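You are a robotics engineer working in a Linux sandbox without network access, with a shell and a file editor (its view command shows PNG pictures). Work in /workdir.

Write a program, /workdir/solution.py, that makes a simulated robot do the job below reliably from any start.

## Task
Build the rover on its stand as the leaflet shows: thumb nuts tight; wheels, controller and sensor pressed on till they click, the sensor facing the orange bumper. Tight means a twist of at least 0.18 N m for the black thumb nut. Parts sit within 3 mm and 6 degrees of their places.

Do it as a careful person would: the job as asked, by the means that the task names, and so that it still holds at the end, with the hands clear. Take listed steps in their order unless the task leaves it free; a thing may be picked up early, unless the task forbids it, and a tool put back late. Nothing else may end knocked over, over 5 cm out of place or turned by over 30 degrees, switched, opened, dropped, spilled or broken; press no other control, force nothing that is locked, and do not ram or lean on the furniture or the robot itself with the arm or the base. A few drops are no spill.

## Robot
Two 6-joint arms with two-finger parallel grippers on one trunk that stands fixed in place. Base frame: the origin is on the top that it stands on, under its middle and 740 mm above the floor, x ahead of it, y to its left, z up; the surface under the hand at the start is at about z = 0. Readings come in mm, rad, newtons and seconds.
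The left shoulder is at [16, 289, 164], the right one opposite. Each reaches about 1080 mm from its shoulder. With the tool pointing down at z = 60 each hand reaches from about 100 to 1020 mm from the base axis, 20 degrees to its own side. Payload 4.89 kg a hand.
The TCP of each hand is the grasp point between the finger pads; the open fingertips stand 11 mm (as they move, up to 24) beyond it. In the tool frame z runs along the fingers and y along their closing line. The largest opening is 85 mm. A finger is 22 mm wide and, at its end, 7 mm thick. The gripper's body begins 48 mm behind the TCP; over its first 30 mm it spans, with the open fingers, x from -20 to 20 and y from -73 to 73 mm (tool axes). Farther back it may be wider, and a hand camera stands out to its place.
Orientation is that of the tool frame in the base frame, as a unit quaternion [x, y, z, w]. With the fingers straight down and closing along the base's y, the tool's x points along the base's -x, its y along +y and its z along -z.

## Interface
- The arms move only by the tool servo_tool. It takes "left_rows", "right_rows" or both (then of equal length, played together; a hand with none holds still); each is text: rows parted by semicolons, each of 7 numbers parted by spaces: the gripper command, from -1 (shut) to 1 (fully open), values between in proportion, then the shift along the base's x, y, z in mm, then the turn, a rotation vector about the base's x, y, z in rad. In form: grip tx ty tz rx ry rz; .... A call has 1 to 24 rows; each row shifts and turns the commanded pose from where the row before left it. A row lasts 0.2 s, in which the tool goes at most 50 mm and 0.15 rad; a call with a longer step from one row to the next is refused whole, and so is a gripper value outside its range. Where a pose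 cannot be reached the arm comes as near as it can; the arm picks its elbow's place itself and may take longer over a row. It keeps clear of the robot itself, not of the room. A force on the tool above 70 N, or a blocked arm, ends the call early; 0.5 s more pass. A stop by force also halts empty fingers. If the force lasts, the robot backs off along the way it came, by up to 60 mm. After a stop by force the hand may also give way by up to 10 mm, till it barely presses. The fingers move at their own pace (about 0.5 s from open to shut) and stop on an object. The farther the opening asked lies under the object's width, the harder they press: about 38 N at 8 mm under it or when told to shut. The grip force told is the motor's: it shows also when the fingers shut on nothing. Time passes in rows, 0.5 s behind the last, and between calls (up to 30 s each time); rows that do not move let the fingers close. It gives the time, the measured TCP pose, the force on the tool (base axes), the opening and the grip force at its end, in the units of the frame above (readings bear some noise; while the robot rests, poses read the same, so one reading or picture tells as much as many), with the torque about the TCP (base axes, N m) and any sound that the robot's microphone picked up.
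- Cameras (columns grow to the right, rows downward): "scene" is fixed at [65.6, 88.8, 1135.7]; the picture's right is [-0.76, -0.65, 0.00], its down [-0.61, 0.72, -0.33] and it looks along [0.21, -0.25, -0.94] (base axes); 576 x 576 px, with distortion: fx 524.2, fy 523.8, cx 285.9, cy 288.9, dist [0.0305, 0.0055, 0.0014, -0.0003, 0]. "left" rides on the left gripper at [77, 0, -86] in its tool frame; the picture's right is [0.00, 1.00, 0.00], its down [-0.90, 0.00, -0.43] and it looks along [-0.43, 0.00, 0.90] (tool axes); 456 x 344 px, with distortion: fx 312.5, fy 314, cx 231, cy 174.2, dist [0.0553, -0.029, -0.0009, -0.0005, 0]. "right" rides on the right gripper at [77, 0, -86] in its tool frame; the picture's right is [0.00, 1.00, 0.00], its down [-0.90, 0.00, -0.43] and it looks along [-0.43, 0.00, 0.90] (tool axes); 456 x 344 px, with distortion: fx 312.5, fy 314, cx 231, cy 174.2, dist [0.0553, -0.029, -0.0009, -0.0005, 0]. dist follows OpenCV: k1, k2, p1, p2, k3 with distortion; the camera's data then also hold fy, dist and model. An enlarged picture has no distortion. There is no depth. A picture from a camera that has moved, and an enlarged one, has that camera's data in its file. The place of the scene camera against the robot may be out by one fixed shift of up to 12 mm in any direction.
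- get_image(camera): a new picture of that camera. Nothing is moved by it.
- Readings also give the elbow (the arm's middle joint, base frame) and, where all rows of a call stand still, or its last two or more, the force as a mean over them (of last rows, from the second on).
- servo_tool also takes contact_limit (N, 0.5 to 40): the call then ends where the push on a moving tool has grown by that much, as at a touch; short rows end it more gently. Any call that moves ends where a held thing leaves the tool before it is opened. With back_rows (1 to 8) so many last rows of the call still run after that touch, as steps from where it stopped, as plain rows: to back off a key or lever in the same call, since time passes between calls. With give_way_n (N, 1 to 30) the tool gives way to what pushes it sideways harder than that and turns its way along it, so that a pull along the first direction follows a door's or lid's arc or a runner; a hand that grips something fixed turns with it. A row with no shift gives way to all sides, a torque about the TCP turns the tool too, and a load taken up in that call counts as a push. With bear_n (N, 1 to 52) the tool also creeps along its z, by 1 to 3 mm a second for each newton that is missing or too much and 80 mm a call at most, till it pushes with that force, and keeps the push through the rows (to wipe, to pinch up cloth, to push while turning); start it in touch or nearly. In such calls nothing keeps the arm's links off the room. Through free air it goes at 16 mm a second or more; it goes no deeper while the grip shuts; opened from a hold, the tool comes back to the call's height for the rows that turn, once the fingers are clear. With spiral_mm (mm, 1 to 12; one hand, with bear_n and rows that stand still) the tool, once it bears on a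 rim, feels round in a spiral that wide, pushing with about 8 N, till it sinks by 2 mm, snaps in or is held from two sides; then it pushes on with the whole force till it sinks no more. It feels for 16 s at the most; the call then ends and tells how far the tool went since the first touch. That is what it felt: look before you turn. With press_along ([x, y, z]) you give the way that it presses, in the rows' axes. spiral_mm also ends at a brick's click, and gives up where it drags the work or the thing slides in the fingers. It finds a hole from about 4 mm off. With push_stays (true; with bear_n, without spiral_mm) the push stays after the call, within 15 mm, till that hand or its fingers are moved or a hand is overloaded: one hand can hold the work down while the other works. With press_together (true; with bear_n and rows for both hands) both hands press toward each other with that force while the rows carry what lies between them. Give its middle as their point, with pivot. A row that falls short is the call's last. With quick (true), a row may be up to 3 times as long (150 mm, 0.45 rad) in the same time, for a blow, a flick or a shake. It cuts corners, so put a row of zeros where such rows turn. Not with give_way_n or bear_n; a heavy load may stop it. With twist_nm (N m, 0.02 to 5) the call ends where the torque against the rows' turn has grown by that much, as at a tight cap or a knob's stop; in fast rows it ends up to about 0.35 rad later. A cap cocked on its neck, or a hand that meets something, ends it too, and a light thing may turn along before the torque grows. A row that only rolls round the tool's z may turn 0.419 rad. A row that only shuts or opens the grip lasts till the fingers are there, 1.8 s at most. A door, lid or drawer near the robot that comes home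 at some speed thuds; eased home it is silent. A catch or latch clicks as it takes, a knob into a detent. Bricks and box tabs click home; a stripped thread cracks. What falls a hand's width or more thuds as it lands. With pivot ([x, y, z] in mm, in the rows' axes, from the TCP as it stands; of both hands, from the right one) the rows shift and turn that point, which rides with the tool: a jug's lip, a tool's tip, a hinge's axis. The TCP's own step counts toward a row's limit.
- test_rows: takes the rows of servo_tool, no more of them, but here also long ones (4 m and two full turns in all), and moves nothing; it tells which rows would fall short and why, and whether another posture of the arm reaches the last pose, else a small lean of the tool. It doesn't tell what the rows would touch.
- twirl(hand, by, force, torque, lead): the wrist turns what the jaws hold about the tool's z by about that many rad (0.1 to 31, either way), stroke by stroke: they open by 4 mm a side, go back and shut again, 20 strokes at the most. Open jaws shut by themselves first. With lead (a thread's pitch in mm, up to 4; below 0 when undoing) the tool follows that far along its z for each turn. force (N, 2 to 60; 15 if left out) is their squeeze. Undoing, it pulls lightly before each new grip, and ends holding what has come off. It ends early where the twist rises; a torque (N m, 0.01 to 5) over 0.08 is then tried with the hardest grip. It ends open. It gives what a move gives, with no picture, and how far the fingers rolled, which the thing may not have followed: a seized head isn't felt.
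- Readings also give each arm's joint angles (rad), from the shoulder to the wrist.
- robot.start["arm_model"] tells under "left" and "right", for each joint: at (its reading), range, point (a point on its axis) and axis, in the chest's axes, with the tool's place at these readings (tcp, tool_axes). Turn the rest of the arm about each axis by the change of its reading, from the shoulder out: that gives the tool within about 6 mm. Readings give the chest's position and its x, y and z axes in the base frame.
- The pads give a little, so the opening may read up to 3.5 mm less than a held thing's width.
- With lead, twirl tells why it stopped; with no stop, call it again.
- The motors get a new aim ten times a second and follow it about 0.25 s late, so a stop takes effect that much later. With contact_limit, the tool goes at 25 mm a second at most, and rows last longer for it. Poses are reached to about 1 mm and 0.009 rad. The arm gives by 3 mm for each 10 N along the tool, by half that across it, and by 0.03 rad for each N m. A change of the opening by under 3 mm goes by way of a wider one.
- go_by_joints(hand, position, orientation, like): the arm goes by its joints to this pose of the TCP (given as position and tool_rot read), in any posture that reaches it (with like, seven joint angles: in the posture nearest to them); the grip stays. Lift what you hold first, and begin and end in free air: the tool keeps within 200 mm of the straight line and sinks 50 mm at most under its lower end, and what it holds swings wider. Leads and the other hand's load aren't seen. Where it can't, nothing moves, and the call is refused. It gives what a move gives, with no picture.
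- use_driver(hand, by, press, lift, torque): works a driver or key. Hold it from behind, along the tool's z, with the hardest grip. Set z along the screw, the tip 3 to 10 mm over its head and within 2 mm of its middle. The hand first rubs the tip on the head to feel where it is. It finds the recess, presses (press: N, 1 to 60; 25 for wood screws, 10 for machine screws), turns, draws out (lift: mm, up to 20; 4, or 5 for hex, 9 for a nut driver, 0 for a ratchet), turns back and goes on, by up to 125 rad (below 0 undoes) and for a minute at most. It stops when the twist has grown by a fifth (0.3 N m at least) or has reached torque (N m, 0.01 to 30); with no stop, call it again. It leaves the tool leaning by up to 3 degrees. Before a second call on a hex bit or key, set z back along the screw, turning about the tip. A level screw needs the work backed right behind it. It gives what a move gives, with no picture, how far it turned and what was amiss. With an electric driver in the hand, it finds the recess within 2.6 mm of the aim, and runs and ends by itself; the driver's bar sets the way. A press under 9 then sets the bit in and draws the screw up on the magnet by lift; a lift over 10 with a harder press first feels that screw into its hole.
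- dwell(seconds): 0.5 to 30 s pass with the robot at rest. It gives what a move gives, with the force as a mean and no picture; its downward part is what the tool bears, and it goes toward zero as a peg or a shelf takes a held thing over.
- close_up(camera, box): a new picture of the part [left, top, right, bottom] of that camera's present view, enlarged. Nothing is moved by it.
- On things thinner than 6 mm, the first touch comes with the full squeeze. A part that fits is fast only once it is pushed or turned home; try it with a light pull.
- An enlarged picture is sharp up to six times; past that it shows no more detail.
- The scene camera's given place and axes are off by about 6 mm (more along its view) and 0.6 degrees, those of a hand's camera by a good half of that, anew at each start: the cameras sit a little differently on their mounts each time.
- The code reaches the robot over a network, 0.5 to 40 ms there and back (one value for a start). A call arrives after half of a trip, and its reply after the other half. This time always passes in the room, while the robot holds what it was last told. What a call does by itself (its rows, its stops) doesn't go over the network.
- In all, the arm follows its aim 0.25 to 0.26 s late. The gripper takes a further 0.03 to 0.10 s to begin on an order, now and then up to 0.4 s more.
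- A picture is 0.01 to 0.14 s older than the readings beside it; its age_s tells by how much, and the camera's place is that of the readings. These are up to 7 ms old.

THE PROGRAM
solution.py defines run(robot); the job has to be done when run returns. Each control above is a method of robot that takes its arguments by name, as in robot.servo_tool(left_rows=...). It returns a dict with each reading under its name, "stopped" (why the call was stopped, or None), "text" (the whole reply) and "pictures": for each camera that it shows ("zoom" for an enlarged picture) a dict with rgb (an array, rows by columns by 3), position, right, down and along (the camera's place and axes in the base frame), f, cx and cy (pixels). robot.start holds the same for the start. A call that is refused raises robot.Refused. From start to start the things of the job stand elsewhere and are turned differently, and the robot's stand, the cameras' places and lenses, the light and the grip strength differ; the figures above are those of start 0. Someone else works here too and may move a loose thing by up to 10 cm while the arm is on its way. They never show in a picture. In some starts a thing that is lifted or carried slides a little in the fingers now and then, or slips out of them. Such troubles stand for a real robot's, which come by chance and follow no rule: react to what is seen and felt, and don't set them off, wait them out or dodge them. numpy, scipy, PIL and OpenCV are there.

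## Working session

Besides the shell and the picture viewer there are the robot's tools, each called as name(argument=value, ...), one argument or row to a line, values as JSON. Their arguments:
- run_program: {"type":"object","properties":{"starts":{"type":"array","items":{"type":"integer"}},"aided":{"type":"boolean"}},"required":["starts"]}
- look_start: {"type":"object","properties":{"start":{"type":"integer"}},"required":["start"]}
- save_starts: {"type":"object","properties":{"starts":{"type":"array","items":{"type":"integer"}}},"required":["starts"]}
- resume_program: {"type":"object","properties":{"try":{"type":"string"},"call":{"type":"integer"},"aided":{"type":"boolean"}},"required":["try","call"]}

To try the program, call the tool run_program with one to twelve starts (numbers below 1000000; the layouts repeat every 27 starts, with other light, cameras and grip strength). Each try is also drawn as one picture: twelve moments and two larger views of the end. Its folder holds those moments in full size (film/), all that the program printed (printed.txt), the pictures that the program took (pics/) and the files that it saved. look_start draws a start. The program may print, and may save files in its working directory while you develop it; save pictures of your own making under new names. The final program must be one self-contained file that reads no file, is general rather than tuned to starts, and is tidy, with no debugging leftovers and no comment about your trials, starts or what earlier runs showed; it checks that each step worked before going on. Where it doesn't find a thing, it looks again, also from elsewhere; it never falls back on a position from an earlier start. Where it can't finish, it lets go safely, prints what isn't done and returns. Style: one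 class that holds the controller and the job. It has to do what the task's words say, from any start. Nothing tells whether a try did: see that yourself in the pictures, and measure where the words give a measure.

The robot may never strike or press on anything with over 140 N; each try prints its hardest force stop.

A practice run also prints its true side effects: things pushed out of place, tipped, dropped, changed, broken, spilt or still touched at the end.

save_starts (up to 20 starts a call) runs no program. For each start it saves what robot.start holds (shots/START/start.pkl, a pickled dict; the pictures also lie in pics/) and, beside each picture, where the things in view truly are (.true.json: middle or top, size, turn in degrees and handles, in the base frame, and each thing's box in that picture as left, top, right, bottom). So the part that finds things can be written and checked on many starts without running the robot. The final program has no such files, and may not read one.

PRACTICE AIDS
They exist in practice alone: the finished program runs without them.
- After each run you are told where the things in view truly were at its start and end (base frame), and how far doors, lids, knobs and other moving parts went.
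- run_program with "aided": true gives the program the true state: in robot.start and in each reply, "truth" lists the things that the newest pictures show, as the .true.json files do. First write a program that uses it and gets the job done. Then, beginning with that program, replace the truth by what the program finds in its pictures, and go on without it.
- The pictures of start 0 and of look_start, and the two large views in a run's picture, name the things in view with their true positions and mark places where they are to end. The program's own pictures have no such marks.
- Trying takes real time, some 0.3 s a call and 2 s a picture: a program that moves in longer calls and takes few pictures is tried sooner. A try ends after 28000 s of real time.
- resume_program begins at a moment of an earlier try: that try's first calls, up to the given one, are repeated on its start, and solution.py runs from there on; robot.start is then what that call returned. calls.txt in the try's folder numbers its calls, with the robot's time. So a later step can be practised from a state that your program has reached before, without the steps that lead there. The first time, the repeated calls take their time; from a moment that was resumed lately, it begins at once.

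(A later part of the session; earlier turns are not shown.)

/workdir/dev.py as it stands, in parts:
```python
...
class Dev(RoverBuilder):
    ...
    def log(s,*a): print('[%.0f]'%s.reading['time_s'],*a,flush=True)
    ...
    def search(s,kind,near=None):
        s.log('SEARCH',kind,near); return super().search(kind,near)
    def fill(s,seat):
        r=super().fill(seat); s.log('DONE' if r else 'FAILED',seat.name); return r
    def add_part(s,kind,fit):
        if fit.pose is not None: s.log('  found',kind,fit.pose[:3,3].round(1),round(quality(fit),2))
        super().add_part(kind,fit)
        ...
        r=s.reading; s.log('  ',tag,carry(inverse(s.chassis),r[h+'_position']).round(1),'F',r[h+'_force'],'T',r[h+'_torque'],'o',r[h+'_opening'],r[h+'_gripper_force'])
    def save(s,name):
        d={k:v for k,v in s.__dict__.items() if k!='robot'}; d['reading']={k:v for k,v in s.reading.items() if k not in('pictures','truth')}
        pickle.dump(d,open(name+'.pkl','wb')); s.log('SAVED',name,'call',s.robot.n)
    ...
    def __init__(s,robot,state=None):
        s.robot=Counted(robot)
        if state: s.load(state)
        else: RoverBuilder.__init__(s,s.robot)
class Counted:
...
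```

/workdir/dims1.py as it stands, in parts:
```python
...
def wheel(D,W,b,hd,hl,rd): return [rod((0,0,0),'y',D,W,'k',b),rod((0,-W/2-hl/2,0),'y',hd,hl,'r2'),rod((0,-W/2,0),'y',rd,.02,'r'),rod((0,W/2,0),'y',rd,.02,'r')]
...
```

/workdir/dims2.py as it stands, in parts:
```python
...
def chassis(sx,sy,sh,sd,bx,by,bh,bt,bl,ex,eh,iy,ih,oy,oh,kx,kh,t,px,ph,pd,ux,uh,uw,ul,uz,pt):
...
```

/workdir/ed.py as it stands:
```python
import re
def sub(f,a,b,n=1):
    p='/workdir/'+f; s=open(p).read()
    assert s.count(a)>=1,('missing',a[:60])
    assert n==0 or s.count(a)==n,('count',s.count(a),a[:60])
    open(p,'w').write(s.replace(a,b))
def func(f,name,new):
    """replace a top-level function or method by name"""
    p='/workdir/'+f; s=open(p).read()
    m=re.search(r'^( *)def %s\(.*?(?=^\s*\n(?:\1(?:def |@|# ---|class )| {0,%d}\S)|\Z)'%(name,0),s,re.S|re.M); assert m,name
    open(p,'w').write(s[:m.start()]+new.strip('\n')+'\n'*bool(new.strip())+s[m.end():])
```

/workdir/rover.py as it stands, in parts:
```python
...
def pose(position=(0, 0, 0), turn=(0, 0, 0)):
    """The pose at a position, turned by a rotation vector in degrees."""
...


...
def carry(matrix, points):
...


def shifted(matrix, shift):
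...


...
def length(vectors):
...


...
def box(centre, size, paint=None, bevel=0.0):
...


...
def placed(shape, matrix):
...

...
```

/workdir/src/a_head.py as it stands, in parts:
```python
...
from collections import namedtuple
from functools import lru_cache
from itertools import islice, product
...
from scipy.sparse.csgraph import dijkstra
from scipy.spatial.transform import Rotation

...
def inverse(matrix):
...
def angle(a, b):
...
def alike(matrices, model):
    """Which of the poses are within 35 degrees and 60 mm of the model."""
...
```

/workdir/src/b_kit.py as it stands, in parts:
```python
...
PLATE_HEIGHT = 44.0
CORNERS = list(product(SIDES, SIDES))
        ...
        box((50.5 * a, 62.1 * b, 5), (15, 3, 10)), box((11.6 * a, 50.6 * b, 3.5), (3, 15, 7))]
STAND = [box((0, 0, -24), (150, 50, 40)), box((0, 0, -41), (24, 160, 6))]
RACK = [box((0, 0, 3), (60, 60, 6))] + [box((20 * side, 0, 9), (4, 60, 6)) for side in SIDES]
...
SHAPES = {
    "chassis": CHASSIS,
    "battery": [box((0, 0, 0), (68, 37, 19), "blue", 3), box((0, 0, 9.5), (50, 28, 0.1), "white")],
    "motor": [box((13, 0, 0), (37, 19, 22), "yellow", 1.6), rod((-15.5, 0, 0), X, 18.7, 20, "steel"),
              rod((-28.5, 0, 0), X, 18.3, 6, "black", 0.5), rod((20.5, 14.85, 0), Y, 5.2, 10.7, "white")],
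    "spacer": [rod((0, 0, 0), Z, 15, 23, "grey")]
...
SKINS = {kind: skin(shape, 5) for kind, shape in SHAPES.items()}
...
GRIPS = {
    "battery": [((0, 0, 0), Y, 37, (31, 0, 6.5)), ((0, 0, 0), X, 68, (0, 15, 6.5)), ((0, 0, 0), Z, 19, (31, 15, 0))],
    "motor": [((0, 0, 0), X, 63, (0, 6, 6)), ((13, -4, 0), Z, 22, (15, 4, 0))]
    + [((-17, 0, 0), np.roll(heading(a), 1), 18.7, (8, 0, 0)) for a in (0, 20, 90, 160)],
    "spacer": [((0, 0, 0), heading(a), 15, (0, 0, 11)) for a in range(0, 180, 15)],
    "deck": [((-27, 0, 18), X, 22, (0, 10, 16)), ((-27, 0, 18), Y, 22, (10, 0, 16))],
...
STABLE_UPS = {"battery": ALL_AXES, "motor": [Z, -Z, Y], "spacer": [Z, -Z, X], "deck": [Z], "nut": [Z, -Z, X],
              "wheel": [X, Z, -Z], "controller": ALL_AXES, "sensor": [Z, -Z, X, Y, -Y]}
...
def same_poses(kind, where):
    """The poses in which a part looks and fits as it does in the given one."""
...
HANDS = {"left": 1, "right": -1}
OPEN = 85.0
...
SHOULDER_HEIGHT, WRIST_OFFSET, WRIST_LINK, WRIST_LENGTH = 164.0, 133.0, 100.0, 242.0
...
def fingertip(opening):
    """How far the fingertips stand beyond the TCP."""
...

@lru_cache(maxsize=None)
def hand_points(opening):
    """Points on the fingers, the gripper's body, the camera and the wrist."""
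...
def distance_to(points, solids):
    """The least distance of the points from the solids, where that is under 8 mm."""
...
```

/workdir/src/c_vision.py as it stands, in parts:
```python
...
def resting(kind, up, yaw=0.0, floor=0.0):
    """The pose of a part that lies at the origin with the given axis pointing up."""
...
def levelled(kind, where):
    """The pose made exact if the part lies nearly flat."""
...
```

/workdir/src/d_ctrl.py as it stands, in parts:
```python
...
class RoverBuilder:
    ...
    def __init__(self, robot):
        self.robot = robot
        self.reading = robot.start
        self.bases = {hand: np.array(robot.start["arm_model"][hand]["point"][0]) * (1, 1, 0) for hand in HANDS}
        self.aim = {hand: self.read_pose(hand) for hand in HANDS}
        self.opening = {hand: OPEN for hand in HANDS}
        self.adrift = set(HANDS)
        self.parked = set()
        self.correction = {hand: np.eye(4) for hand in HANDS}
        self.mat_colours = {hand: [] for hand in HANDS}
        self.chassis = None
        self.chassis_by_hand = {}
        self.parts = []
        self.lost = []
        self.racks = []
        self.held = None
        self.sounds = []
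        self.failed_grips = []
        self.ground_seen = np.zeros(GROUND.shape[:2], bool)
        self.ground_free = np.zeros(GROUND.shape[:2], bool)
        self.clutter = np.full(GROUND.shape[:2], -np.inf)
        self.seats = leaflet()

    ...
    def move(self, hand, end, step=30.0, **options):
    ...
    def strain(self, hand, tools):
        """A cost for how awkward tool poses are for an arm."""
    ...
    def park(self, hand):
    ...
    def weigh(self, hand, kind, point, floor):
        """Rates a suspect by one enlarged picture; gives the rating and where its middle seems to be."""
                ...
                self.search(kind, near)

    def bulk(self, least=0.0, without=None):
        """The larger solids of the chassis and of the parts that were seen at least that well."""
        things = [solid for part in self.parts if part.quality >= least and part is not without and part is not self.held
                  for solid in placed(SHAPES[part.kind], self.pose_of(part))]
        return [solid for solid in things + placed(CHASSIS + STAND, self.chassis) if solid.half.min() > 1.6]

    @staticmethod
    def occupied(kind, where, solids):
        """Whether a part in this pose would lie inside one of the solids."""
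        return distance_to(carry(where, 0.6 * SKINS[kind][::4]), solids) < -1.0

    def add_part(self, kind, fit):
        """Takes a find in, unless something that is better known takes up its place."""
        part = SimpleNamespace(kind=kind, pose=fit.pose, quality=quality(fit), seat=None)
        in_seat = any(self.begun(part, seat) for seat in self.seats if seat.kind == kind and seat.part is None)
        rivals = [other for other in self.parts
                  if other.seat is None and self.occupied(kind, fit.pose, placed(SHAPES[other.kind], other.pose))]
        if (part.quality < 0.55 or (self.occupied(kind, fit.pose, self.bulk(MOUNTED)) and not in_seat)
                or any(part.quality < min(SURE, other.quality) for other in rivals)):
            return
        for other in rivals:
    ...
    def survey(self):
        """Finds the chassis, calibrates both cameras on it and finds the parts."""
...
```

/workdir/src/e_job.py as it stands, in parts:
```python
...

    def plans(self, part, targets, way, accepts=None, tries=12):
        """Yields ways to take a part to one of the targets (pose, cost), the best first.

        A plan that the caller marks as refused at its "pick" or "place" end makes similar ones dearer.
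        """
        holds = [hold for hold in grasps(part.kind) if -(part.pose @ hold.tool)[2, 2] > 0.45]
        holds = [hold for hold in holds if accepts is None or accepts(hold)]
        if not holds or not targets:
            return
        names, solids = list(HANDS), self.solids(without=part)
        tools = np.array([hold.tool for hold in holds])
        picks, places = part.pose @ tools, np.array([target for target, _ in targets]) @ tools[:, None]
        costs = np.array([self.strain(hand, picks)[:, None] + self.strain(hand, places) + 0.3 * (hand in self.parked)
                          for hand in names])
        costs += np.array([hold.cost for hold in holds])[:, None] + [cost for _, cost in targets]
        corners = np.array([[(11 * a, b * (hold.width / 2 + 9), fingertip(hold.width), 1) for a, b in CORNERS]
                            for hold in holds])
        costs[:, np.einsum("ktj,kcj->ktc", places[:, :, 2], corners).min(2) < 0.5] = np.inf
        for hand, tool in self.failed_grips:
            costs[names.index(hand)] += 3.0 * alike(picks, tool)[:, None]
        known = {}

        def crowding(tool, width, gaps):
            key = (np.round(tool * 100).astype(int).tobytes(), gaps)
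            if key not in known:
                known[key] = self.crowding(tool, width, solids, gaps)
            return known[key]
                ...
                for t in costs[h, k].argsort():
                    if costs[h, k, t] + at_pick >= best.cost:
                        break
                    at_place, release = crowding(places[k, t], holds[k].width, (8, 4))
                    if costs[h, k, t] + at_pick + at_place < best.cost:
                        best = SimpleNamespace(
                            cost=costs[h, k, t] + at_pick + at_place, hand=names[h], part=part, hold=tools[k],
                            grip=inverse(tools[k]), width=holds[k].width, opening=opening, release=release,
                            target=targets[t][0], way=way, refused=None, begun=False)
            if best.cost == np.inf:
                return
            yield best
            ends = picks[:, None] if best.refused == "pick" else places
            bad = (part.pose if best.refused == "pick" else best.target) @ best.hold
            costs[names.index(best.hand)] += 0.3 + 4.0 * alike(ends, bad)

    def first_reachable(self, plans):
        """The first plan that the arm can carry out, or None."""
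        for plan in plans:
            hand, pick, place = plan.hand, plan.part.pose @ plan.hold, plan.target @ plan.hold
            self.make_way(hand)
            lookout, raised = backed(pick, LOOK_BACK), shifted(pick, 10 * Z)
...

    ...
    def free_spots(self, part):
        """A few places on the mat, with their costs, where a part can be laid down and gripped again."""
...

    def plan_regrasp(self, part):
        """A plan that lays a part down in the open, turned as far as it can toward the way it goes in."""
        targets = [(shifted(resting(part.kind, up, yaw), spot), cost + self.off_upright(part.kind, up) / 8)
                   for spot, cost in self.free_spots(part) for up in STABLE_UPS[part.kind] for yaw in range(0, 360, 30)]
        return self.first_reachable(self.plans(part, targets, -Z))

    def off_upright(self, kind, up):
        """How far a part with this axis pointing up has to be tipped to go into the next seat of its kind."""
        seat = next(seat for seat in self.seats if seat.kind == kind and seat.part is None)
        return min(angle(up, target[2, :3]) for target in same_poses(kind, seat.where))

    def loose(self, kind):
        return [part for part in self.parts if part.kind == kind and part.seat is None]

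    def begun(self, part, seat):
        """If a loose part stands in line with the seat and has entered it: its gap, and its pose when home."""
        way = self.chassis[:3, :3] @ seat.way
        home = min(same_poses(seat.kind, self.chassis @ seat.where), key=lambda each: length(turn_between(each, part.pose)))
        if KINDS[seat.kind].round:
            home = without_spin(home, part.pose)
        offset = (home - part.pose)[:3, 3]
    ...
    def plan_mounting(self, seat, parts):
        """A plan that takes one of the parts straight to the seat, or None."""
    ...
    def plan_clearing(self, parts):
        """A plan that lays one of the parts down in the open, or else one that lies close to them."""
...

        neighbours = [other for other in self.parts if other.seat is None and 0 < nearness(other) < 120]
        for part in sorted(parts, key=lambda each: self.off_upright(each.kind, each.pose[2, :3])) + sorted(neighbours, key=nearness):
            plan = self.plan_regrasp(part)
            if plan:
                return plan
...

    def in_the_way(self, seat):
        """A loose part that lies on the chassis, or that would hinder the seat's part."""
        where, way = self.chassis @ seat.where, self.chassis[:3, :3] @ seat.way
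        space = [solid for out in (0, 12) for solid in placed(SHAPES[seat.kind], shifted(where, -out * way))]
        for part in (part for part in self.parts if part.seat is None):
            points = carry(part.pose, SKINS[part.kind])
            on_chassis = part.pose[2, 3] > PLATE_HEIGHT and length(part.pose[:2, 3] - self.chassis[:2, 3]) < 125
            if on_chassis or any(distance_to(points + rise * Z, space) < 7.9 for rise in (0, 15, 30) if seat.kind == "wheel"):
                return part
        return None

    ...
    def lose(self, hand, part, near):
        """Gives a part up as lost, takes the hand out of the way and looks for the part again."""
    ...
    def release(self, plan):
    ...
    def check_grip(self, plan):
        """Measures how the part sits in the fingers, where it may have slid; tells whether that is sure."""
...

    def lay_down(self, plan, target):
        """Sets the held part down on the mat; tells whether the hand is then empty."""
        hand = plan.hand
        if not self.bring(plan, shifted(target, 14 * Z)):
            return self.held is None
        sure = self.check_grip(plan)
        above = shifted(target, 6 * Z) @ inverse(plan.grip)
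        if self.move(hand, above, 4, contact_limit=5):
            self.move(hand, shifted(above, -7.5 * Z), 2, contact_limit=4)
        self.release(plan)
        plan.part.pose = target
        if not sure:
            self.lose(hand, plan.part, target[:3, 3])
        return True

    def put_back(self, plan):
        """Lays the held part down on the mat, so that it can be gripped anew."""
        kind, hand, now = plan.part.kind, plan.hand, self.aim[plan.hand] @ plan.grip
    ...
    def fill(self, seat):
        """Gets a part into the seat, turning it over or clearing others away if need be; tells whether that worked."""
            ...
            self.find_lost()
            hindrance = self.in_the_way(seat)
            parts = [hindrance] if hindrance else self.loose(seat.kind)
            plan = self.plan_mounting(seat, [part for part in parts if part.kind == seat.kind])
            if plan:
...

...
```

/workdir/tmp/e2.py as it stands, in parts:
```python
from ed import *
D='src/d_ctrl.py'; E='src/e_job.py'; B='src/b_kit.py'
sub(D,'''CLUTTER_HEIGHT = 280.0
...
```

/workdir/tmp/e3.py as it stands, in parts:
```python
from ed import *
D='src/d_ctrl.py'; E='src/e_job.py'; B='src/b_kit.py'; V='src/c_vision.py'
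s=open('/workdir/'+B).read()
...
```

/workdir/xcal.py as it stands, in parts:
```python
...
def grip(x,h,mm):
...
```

View /workdir/tmp/m.png

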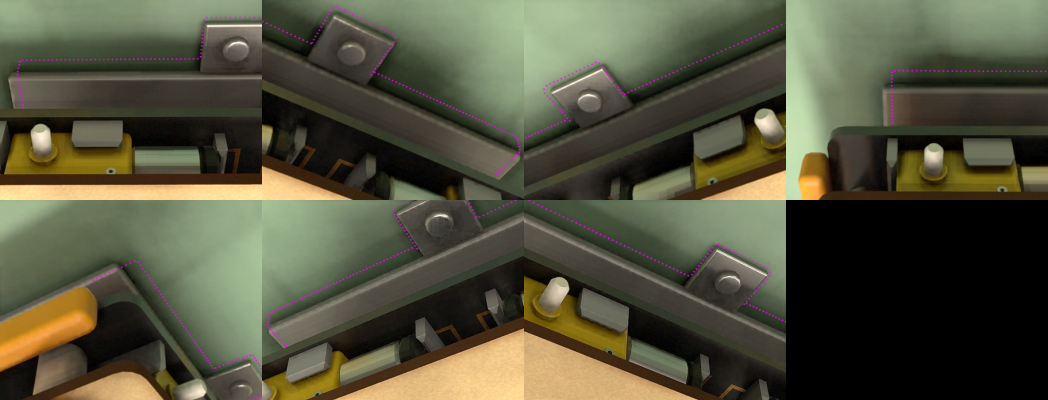

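```bash
cd /workdir; cat > tmp/e4.py <<'EOF'
from ed import *
D='src/d_ctrl.py'; E='src/e_job.py'; B='src/b_kit.py'; V='src/c_vision.py'
sub(B,'STAND = [box((0, 0, -24), (150, 50, 40)), box((0, 0, -41), (24, 160, 6))]','STAND = [box((0, 0, -24), (150, 60, 40)), box((0, 0, -41), (170, 100, 6)), box((0, 0, -42), (22, 142, 4))]')
sub(E,'''            hindrance = self.in_the_way(seat)
            parts = [hindrance] if hindrance else self.loose(seat.kind)
''','''            parts = ([part for part in self.loose(seat.kind) if self.begun(part, seat)]
                     or self.in_the_way(seat) or self.loose(seat.kind))
''')
func(E,'in_the_way','''
    def in_the_way(self, seat):
        """The loose parts that lie on the chassis, or that would hinder the seat's wheel."""
        where, way = self.chassis @ seat.where, self.chassis[:3, :3] @ seat.way
        space = [solid for out in (0, 12) if seat.kind == "wheel"
                 for solid in placed(SHAPES[seat.kind], shifted(where, -out * way))]
        return [part for part in self.parts if part.seat is None and (
            part.pose[2, 3] > PLATE_HEIGHT and length(part.pose[:2, 3] - self.chassis[:2, 3]) < 125
            or any(distance_to(carry(part.pose, SKINS[part.kind]) + rise * Z, space) < 7.9 for rise in (0, 15, 30)))]
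''')
sub(E,'''        for part in sorted(parts, key=lambda each: self.off_upright(each.kind, each.pose[2, :3])) + sorted(neighbours, key=nearness):
            plan = self.plan_regrasp(part)
''','''        parts = sorted(parts, key=lambda part: self.off_upright(part.kind, part.pose[2, :3]))
        for part in parts + sorted(neighbours, key=nearness):
            threaded = part.kind == "nut" and any(self.begun(part, seat) for seat in self.seats if seat.kind == "nut")
            plan = None if threaded else self.plan_regrasp(part)
''')
sub('dev.py','''    def save(s,name):''','''    DROP=0.0
    def bring(s,plan,target):
        s.drop=plan if s.rng.random()<s.DROP else None
        r=super().bring(plan,target); s.drop=None; return r
    def follow(s,hand,poses,**o):
        plan=getattr(s,'drop',None)
        if plan is not None and len(poses)>8:
            s.drop=None; k=int(s.rng.integers(2,len(poses)-2)); super().follow(hand,poses[:k])
            s.opening[hand]=min(plan.width+12,OPEN); s.log('FORCED DROP',plan.part.kind,carry(s.aim[hand],plan.grip[:3,3]).round())
            super().follow(hand,poses[k:k+2]); return False
        return super().follow(hand,poses,**o)
    def save(s,name):''')
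sub('dev.py','''        s.robot=Counted(robot)
''','''        s.robot=Counted(robot); s.rng=np.random.default_rng(int(abs(np.sum(robot.start['left_position']+robot.start['left_force']))*100))
''')
sub('dev.py','''            snd=[''','''            if k=='servo_tool' and 'short' in r['text']: print('   #%d SHORT:'%s.n,[l for l in r['text'].split('\\n') if 'short' in l][0][:200])
            snd=[''')
sub('dev.py','''d={k:v for k,v in s.__dict__.items() if k!='robot'}''','''d={k:v for k,v in s.__dict__.items() if k not in('robot','drop')}''')
sub('dev.py','''    def add_part(s,kind,fit):''','''    def weigh(s,hand,kind,point,floor):
        r=super().weigh(hand,kind,point,floor); s.log('  weigh',kind,point.round(),round(floor),'%.2f'%r[0]); return r
    def add_part(s,kind,fit):''')
EOF
PYTHONPATH=. python3 tmp/e4.py; ./build.sh
cat > solution.py <<'EOF'
import sys
sys.path.insert(0,'/workdir')
from dev import *
def run(robot):
    b=Dev(robot); b.DROP=0.15
    try:
        ok=b.survey(); b.save('survey')
        for k,seat in enumerate(b.seats):
            if not b.fill(seat): b.save('fail'); return
            if k in(8,9,13,17): b.save('seat%d'%k)
    except Exception:
        import traceback; traceback.print_exc(file=sys.stdout); b.save('fail')
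    finally:
        for h in HANDS: b.park(h)
        print('cpu',time.process_time()); print('\n'*3000)
EOF
sed -i "s/found \\\\|   test:'/found \\\\|   test:\\\\|  weigh'/" lg.sh; cat lg.sh
cat > t14.py <<'EOF'
from dev import *
import time
class Fake:
    class Refused(Exception): pass
    def __init__(s,st): s.start=st
    def test_rows(s,**k): return {'text':''}
def load(run,name):
    b=Dev.__new__(Dev); b.load(f'runs/{run}/{name}.pkl'); b.robot=Fake(None); b.make_way=lambda h:None
    if not hasattr(b,'seats'): b.seats=[x for st in b.steps for x in st]; b.lost=[]
    return b
if __name__=='__main__':
    b=load('021_start11','step0')
    m=min(b.loose('motor'),key=lambda p:length(p.pose[:3,3]-(257,120,11))); 
    views,kind,old=pickle.load(open('runs/021_start11/loc6.pkl','rb')); m.pose=levelled('motor',old.pose)
    t=time.time(); print(b.plan_mounting(b.seats[4],[m])); print(time.time()-t); b.plan_clearing([m]); print(time.time()-t)
    b=load('021_start0','step3')
    for kind,seat in (('nut',10),('wheel',14),('spacer',5),('sensor',19),('controller',18),('battery',0),('motor',1)):
      if not b.loose(kind):
        for s in b.seats:
            if s.kind==kind: s.part.seat=None; s.part.pose=shifted(resting(kind,Z),(0,900,0)); s.part=None
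      for up in STABLE_UPS[kind]:
        p=b.loose(kind)[0]; keep=p.pose; p.pose=shifted(resting(kind,up,40),(400,-300,0)); t=time.time(); print(kind,up)
        if not b.plan_mounting(b.seats[seat],[p]):
            pl=b.plan_clearing([p]); print('    ->',pl.target[2,:3] if pl else None)
        print('   %.1fs'%(time.time()-t)); p.pose=keep
      if kind=='controller': b=load('021_start0','survey')
EOF
python3 t14.py 2>&1 | cut -c1-150
```

```text
#!/bin/sh
# lg.sh run [from-regex]
grep -v '^$' runs/$1/printed.txt | grep -v 'chassis o\|sight o\|rivals\|spokes\|found \|   test:\|  weigh' | cut -c1-${W:-140} | awk -v pat="${2:-.}" '$0~pat{p=1} p'
/workdir/rover.py:812: RuntimeWarning: divide by zero encountered in divide
  offset = HANDS[hand] * np.arcsin(np.minimum(1, WRIST_OFFSET / length(wrist)))
None
1.0900990962982178
[136] PLAN motor right cost 9.2 from [249. 151.  11.] lean 30 30 roll -118 4 tcp [ 0.  -8.  13.9] w 63 77 71
2.3378937244415283
nut [0. 0. 1.]
[505] PLAN nut right cost 0.0 from [ 400. -300.    9.] lean 0 0 roll -3 0 tcp [-0.   0.  20.3] w 26 40 34
   0.5s
nut [-0. -0. -1.]
[505] PLAN nut right cost 23.3 from [ 400. -300.    9.] lean 0 0 roll 12 2 tcp [  0.    0.  -18.3] w 26 40 34
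    -> [ 0.  0. -1.]
   1.0s
nut [1. 0. 0.]
[505] PLAN nut right cost 11.3 from [ 400. -300.   13.] lean 0 0 roll 43 2 tcp [17.3 -0.   3. ] w 26 40 34
    -> [1. 0. 0.]
   0.6s
wheel [1. 0. 0.]
[505] PLAN wheel right cost 1.1 from [ 400. -300.   28.] lean 0 0 roll 43 54 tcp [ 7.5 -0.   3.5] w 56 70 64
   1.3s
wheel [0. 0. 1.]
[505] PLAN wheel right cost 5.2 from [ 400. -300.   13.] lean 45 60 roll -21 75 tcp [ 2.3 -8.5 12.3] w 56 70 64
   0.8s
wheel [-0. -0. -1.]
[505] PLAN wheel right cost 5.7 from [ 400. -300.    9.] lean 30 61 roll -137 -4 tcp [  8.4  -2.3 -18.6] w 56 70 64
    -> [1. 0. 0.]
   3.1s
spacer [0. 0. 1.]
[505] PLAN spacer right cost 0.0 from [ 400. -300.   12.] lean 0 0 roll 12 2 tcp [ 0.  -0.  17.8] w 15 29 23
    -> [0. 0. 1.]
   5.4s
spacer [-0. -0. -1.]
[505] PLAN spacer right cost 0.0 from [ 400. -300.   12.] lean 0 0 roll 12 2 tcp [  0.    0.  -17.8] w 15 29 23
    -> [ 0.  0. -1.]
   5.5s
spacer [1. 0. 0.]
[505] PLAN spacer right cost 7.6 from [ 400. -300.    7.] lean 30 60 roll -149 -16 tcp [ 22.3  -0.  -12.9] w 15 29 23
    -> [ 0.  0. -1.]
   1.4s
sensor [0. 0. 1.]
[505] PLAN sensor right cost 0.5 from [ 400. -300.   14.] lean 0 0 roll -138 -42 tcp [-0.   0.  15.2] w 46 60 54
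   0.3s
sensor [-0. -0. -1.]
[505] PLAN sensor right cost 18.9 from [ 400. -300.   14.] lean 30 60 roll -149 -16 tcp [ 10.6   0.  -16.4] w 46 60 54
    -> [1. 0. 0.]
   0.4s
sensor [1. 0. 0.]
[505] PLAN sensor left cost 12.7 from [ 400. -300.   11.] lean 60 30 roll -70 65 tcp [15.9  0.  14.5] w 46 60 54
   0.2s
sensor [0. 1. 0.]
[505] PLAN sensor right cost 11.3 from [ 400. -300.   23.] lean 0 0 roll 42 2 tcp [ 0.  15.1  0. ] w 28 42 36
    -> [0. 1. 0.]
   0.4s
sensor [-0. -1. -0.]
[505] PLAN sensor right cost 11.3 from [ 400. -300.   23.] lean 0 0 roll 42 2 tcp [ -0.  -15.1   0. ] w 28 42 36
    -> [ 0. -1.  0.]
   0.4s
controller [1. 0. 0.]
[505] PLAN controller left cost 10.8 from [ 400. -300.   28.] lean 45 45 roll -72 -63 tcp [ 8.7  0.  19.3] w 40 54 48
   0.6s
controller [0. 1. 0.]
[505] PLAN controller right cost 4.6 from [ 400. -300.   20.] lean 60 30 roll -28 -79 tcp [ 0.   8.7 15.1] w 56 70 64
    -> [0. 0. 1.]
   0.7s
controller [0. 0. 1.]
[505] PLAN controller right cost 1.0 from [ 400. -300.    8.] lean 0 0 roll 42 53 tcp [-0.   0.  20.3] w 40 54 48
   0.3s
controller [-1. -0. -0.]
[505] PLAN controller right cost 8.4 from [ 400. -300.   28.] lean 30 60 roll 31 87 tcp [-13.4   0.   16.4] w 40 54 48
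   0.6s
controller [-0. -1. -0.]
[505] PLAN controller right cost 4.8 from [ 400. -300.   20.] lean 60 30 roll 96 -79 tcp [ 0.  -8.7 15.1] w 56 70 64
    -> [0. 0. 1.]
   0.7s
controller [-0. -0. -1.]
[505] PLAN controller right cost 15.8 from [ 400. -300.    9.] lean 30 60 roll -67 -16 tcp [  0.   -8.7 -15.1] w 56 70 64
    -> [ 0. -1.  0.]
   0.5s
battery [1. 0. 0.]
[100] PLAN battery left cost 10.7 from [ 400. -300.   34.] lean 45 45 roll -72 67 tcp [ 8.8  0.  19.5] w 37 51 45
   0.5s
battery [0. 1. 0.]
[100] PLAN battery right cost 7.4 from [ 400. -300.   19.] lean 30 60 roll 146 -155 tcp [ 0.   8.3 13.5] w 68 82 76
    -> [0. 0. 1.]
   0.7s
battery [0. 0. 1.]
[100] PLAN battery right cost 0.9 from [ 400. -300.   10.] lean 0 0 roll 42 -39 tcp [-0.   0.  20.5] w 37 51 45
   0.3s
battery [-1. -0. -0.]
[100] PLAN battery right cost 13.2 from [ 400. -300.   34.] lean 45 45 roll 28 -60 tcp [-8.8  0.  19.5] w 37 51 45
   0.5s
battery [-0. -1. -0.]
[100] PLAN battery right cost 6.1 from [ 400. -300.   19.] lean 60 30 roll 96 19 tcp [ 0.  -7.2 12.5] w 68 82 76
    -> [0. 0. 1.]
   0.7s
battery [-0. -0. -1.]
[100] PLAN battery right cost 17.1 from [ 400. -300.   10.] lean 30 60 roll -67 -155 tcp [  0.   -7.2 -12.5] w 68 82 76
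    -> [ 0. -1.  0.]
   0.5s
motor [0. 0. 1.]
[100] PLAN motor right cost 1.9 from [ 400. -300.   11.] lean 0 0 roll -136 -36 tcp [-17.    0.   21.7] w 18.7 32.7 26.7
   0.4s
motor [-0. -0. -1.]
[100] PLAN motor right cost 20.7 from [ 400. -300.   11.] lean 45 45 roll -30 -66 tcp [  0.   14.2 -14.2] w 63 69 71
    -> [0. 1. 0.]
   0.5s
motor [0. 1. 0.]
[100] PLAN motor right cost 6.9 from [ 400. -300.   10.] lean 30 60 roll 146 -155 tcp [ 0.  17.4 10. ] w 63 77 71
    -> [0. 0. 1.]
   0.4s
```

```bash
cd /workdir; cat > tmp/e5.py <<'EOF'
from ed import *
D='src/d_ctrl.py'; E='src/e_job.py'; B='src/b_kit.py'; V='src/c_vision.py'
sub(D,'np.arcsin(np.minimum(1, WRIST_OFFSET / length(wrist)))','np.arcsin(WRIST_OFFSET / np.maximum(length(wrist), WRIST_OFFSET))')
sub('src/a_head.py','from scipy.spatial.transform','from scipy.spatial import ConvexHull\nfrom scipy.spatial.transform')
sub(B,'''@lru_cache(maxsize=None)
def grasps(kind):''','''def lowest_point(holds, tools):
    """The height of the hand's lowest point; tools has a row of poses for each hold."""
    widths, lowest = np.array([hold.width for hold in holds]), np.full(tools.shape[:2], np.inf)
    for width in set(widths):
        points, rows = hand_points(width), tools[widths == width][..., 2, :]
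        heights = (rows @ np.r_[point, 1] for point in points[ConvexHull(points).vertices])
        lowest[widths == width] = reduce(np.minimum, heights)
    return lowest


@lru_cache(maxsize=None)
def grasps(kind):''')
sub('src/a_head.py','from functools import lru_cache','from functools import lru_cache, reduce')
sub(E,'''        corners = np.array([[(11 * a, b * (hold.width / 2 + 9), fingertip(hold.width), 1) for a, b in CORNERS]
                            for hold in holds])
        costs[:, np.einsum("ktj,kcj->ktc", places[:, :, 2], corners).min(2) < 0.5] = np.inf
''','''        falls, fall_costs = self.falls(holds, places)
        places[..., 2, 3] += falls
        costs += fall_costs
''')
sub(E,'''target=targets[t][0], way=way,''','''target=targets[t][0], fall=falls[k, t], way=way,''')
sub(E,'''    def plans(self, part,''','''    @staticmethod
    def falls(holds, tools):
        """How far over the mat a part must be let go to keep the fingers off it, and a cost for that."""
        falls = np.maximum(1.5 - lowest_point(holds, tools), 0)
        return falls, np.where(falls < 7, 0.5 * falls, np.inf)

    def plans(self, part,''')
func(E,'plan_regrasp','''
    def plan_regrasp(self, part):
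        """A plan that lays a part down in the open, in a pose from which it is easily brought to its seat."""
        kind, spots = part.kind, self.free_spots(part)
        if not spots:
            return None
        lying, costs = map(np.array, zip(*((shifted(resting(kind, up, yaw), spot), cost) for spot, cost in spots
                                           for up in STABLE_UPS[kind] for yaw in range(0, 360, 30))))
        costs += sum(6.0 * alike(lying, earlier) for earlier in self.laid + [part.pose])
        holds = [hold for hold in grasps(kind) if abs(hold.tool[:3, 1]).max() > 0.999]
        tools = lying @ np.array([hold.tool for hold in holds])[:, None]
        falls, fall_costs = self.falls(holds, tools)
        strains = np.array([self.strain(hand, tools) for hand in HANDS])
        taking = np.where(falls < 0.5, strains, np.inf) + np.array([hold.cost for hold in holds])[:, None] + 4
        to_go = np.array([0.0 if self.off_upright(kind, where[2, :3]) < 1 else 40.0 for where in lying])
        for _ in range(2):
            leaving = (strains + fall_costs + costs + to_go).min(2, keepdims=True)
            to_go = np.minimum(to_go, (taking + leaving).min((0, 1)))
        return self.first_reachable(self.plans(part, list(zip(lying, costs + to_go)), -Z))
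''')
sub(D,'''        self.failed_grips = []
''','''        self.failed_grips = []
        self.laid = []
''')
sub(E,'''            hand, pick, place = plan.hand, plan.part.pose @ plan.hold, plan.target @ plan.hold
''','''            hand, pick, place = plan.hand, plan.part.pose @ plan.hold, shifted(plan.target @ plan.hold, plan.fall * Z)
''')
func(E,'lay_down','''
    def lay_down(self, plan, target):
        """Sets the held part down on the mat; tells whether the hand is then empty."""
        hand = plan.hand
        if not self.bring(plan, shifted(target, (14 + plan.fall) * Z)):
            return self.held is None
        sure = self.check_grip(plan)
        above = shifted(target, (6 + plan.fall) * Z) @ inverse(plan.grip)
        if self.move(hand, above, 4, contact_limit=6):
            self.move(hand, shifted(above, -7.5 * Z), 2, contact_limit=5)
        self.release(plan)
        plan.part.pose = target
        self.laid = self.laid[-3:] + [target]
        if not sure:
            self.lose(hand, plan.part, target[:3, 3])
        return True
''')
sub(E,'''        return min(angle(up, target[2, :3]) for target in same_poses(kind, seat.where))''','''        return angle(1, max(up @ target[2, :3] for target in same_poses(kind, seat.where)))''')
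sub('t14.py',"b.lost=[]","b.lost=[]; b.laid=[]")
EOF
PYTHONPATH=. python3 tmp/e5.py; ./build.sh; cat > t15.py <<'EOF'
from t14 import *
b=load('021_start0','survey'); b.log=lambda *a:None
keep=[]
for kind in GRIPS:
    keep.append(b.loose(kind)[0])
for p in keep:
    kind=p.kind; b.parts=[p]; seat=next(s for s in b.seats if s.kind==kind)
    for up in STABLE_UPS[kind]:
        p.pose=shifted(resting(kind,up,40),(400,-300,0)); t=time.time(); b.laid=[]; out=[]
        for i in range(5):
            if b.plan_mounting(seat,[p]): out.append('mount'); break
            pl=b.plan_clearing([p])
            if pl is None: out.append('none'); break
            out.append('%s c%.0f f%.1f'%(pl.target[2,:3].round().astype(int),pl.cost,pl.fall)); p.pose=pl.target; b.laid.append(pl.target)
        print(kind,up.astype(int),out,'%.1fs'%(time.time()-t))
EOF
/usr/bin/time -v python3 t15.py 2>&1 | grep -v '^\s' ; 
```

```text
bash: line 219: /usr/bin/time: No such file or directory
```

```bash
cd /workdir; echo "import resource; print(resource.getrusage(0).ru_maxrss/1e3,'MB')" >> t15.py; python3 t15.py
```

```text
battery [1 0 0] ['mount'] 0.5s
battery [0 1 0] ['[0 0 1] c5 f0.0', 'mount'] 2.0s
battery [0 0 1] ['mount'] 0.3s
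battery [-1  0  0] ['mount'] 0.4s
battery [ 0 -1  0] ['[0 0 1] c5 f0.0', 'mount'] 1.8s
battery [ 0  0 -1] ['[ 0 -1  0] c13 f0.0', '[0 0 1] c6 f0.5', 'mount'] 3.1s
motor [0 0 1] ['mount'] 0.4s
motor [ 0  0 -1] ['[0 1 0] c15 f1.2', '[0 0 1] c5 f1.0', 'mount'] 2.0s
motor [0 1 0] ['[0 0 1] c5 f0.0', 'mount'] 1.1s
spacer [0 0 1] ['mount'] 1.4s
spacer [ 0  0 -1] ['mount'] 1.1s
spacer [1 0 0] ['[ 0  0 -1] c8 f0.0', 'mount'] 2.3s
deck [0 0 1] ['mount'] 0.3s
nut [0 0 1] ['mount'] 0.5s
nut [ 0  0 -1] ['[1 0 0] c19 f5.8', '[0 0 1] c5 f0.0', 'mount'] 1.9s
nut [1 0 0] ['[1 0 0] c9 f0.0', '[0 0 1] c4 f0.0', 'mount'] 1.7s
wheel [1 0 0] ['mount'] 1.1s
wheel [0 0 1] ['mount'] 0.6s
wheel [ 0  0 -1] ['mount'] 0.9s
controller [1 0 0] ['mount'] 0.3s
controller [0 1 0] ['mount'] 0.2s
controller [0 0 1] ['mount'] 0.2s
controller [-1  0  0] ['mount'] 0.2s
controller [ 0 -1  0] ['mount'] 0.2s
controller [ 0  0 -1] ['[ 0 -1  0] c13 f0.0', 'mount'] 1.5s
sensor [0 0 1] ['mount'] 0.3s
sensor [ 0  0 -1] ['[1 0 0] c16 f2.0', 'mount'] 0.9s
sensor [1 0 0] ['mount'] 0.2s
sensor [0 1 0] ['[1 0 0] c16 f4.0', 'mount'] 1.0s
sensor [ 0 -1  0] ['[1 0 0] c16 f4.0', 'mount'] 1.0s
252.712 MB
```

```bash
cd /workdir; PYTHONPATH=. python3 - <<'EOF'
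from ed import *
sub('dev.py','''        s.log('SEARCH',kind,near); return''','''        s.log('SEARCH',kind,near)
        if s.reading['time_s']>3200: raise RuntimeError('too long')
        return''')
EOF
cat > st.sh <<'EOF'
#!/bin/sh
# st.sh batch : one line for each start
for d in runs/$1_start*; do f=$d/printed.txt; n=$(grep -c '\] DONE' $f); echo "$(basename $d) done=$n t=$(grep '^\[' $f | tail -1 | cut -d']' -f1 | tr -d '[') search=$(grep -c SEARCH $f) forced=$(grep -c FORCED $f) left=$(grep -c 'left the tool' $f) hard=$(grep -c 'passed its limit\|blocked' $f) short=$(grep -c SHORT $f) $(grep 'FAILED\|Error' $f | grep -v 'r=super' | cut -c1-80 | tr '\n' ' ')"; done
EOF
chmod +x st.sh
```

```text
(no output)
```

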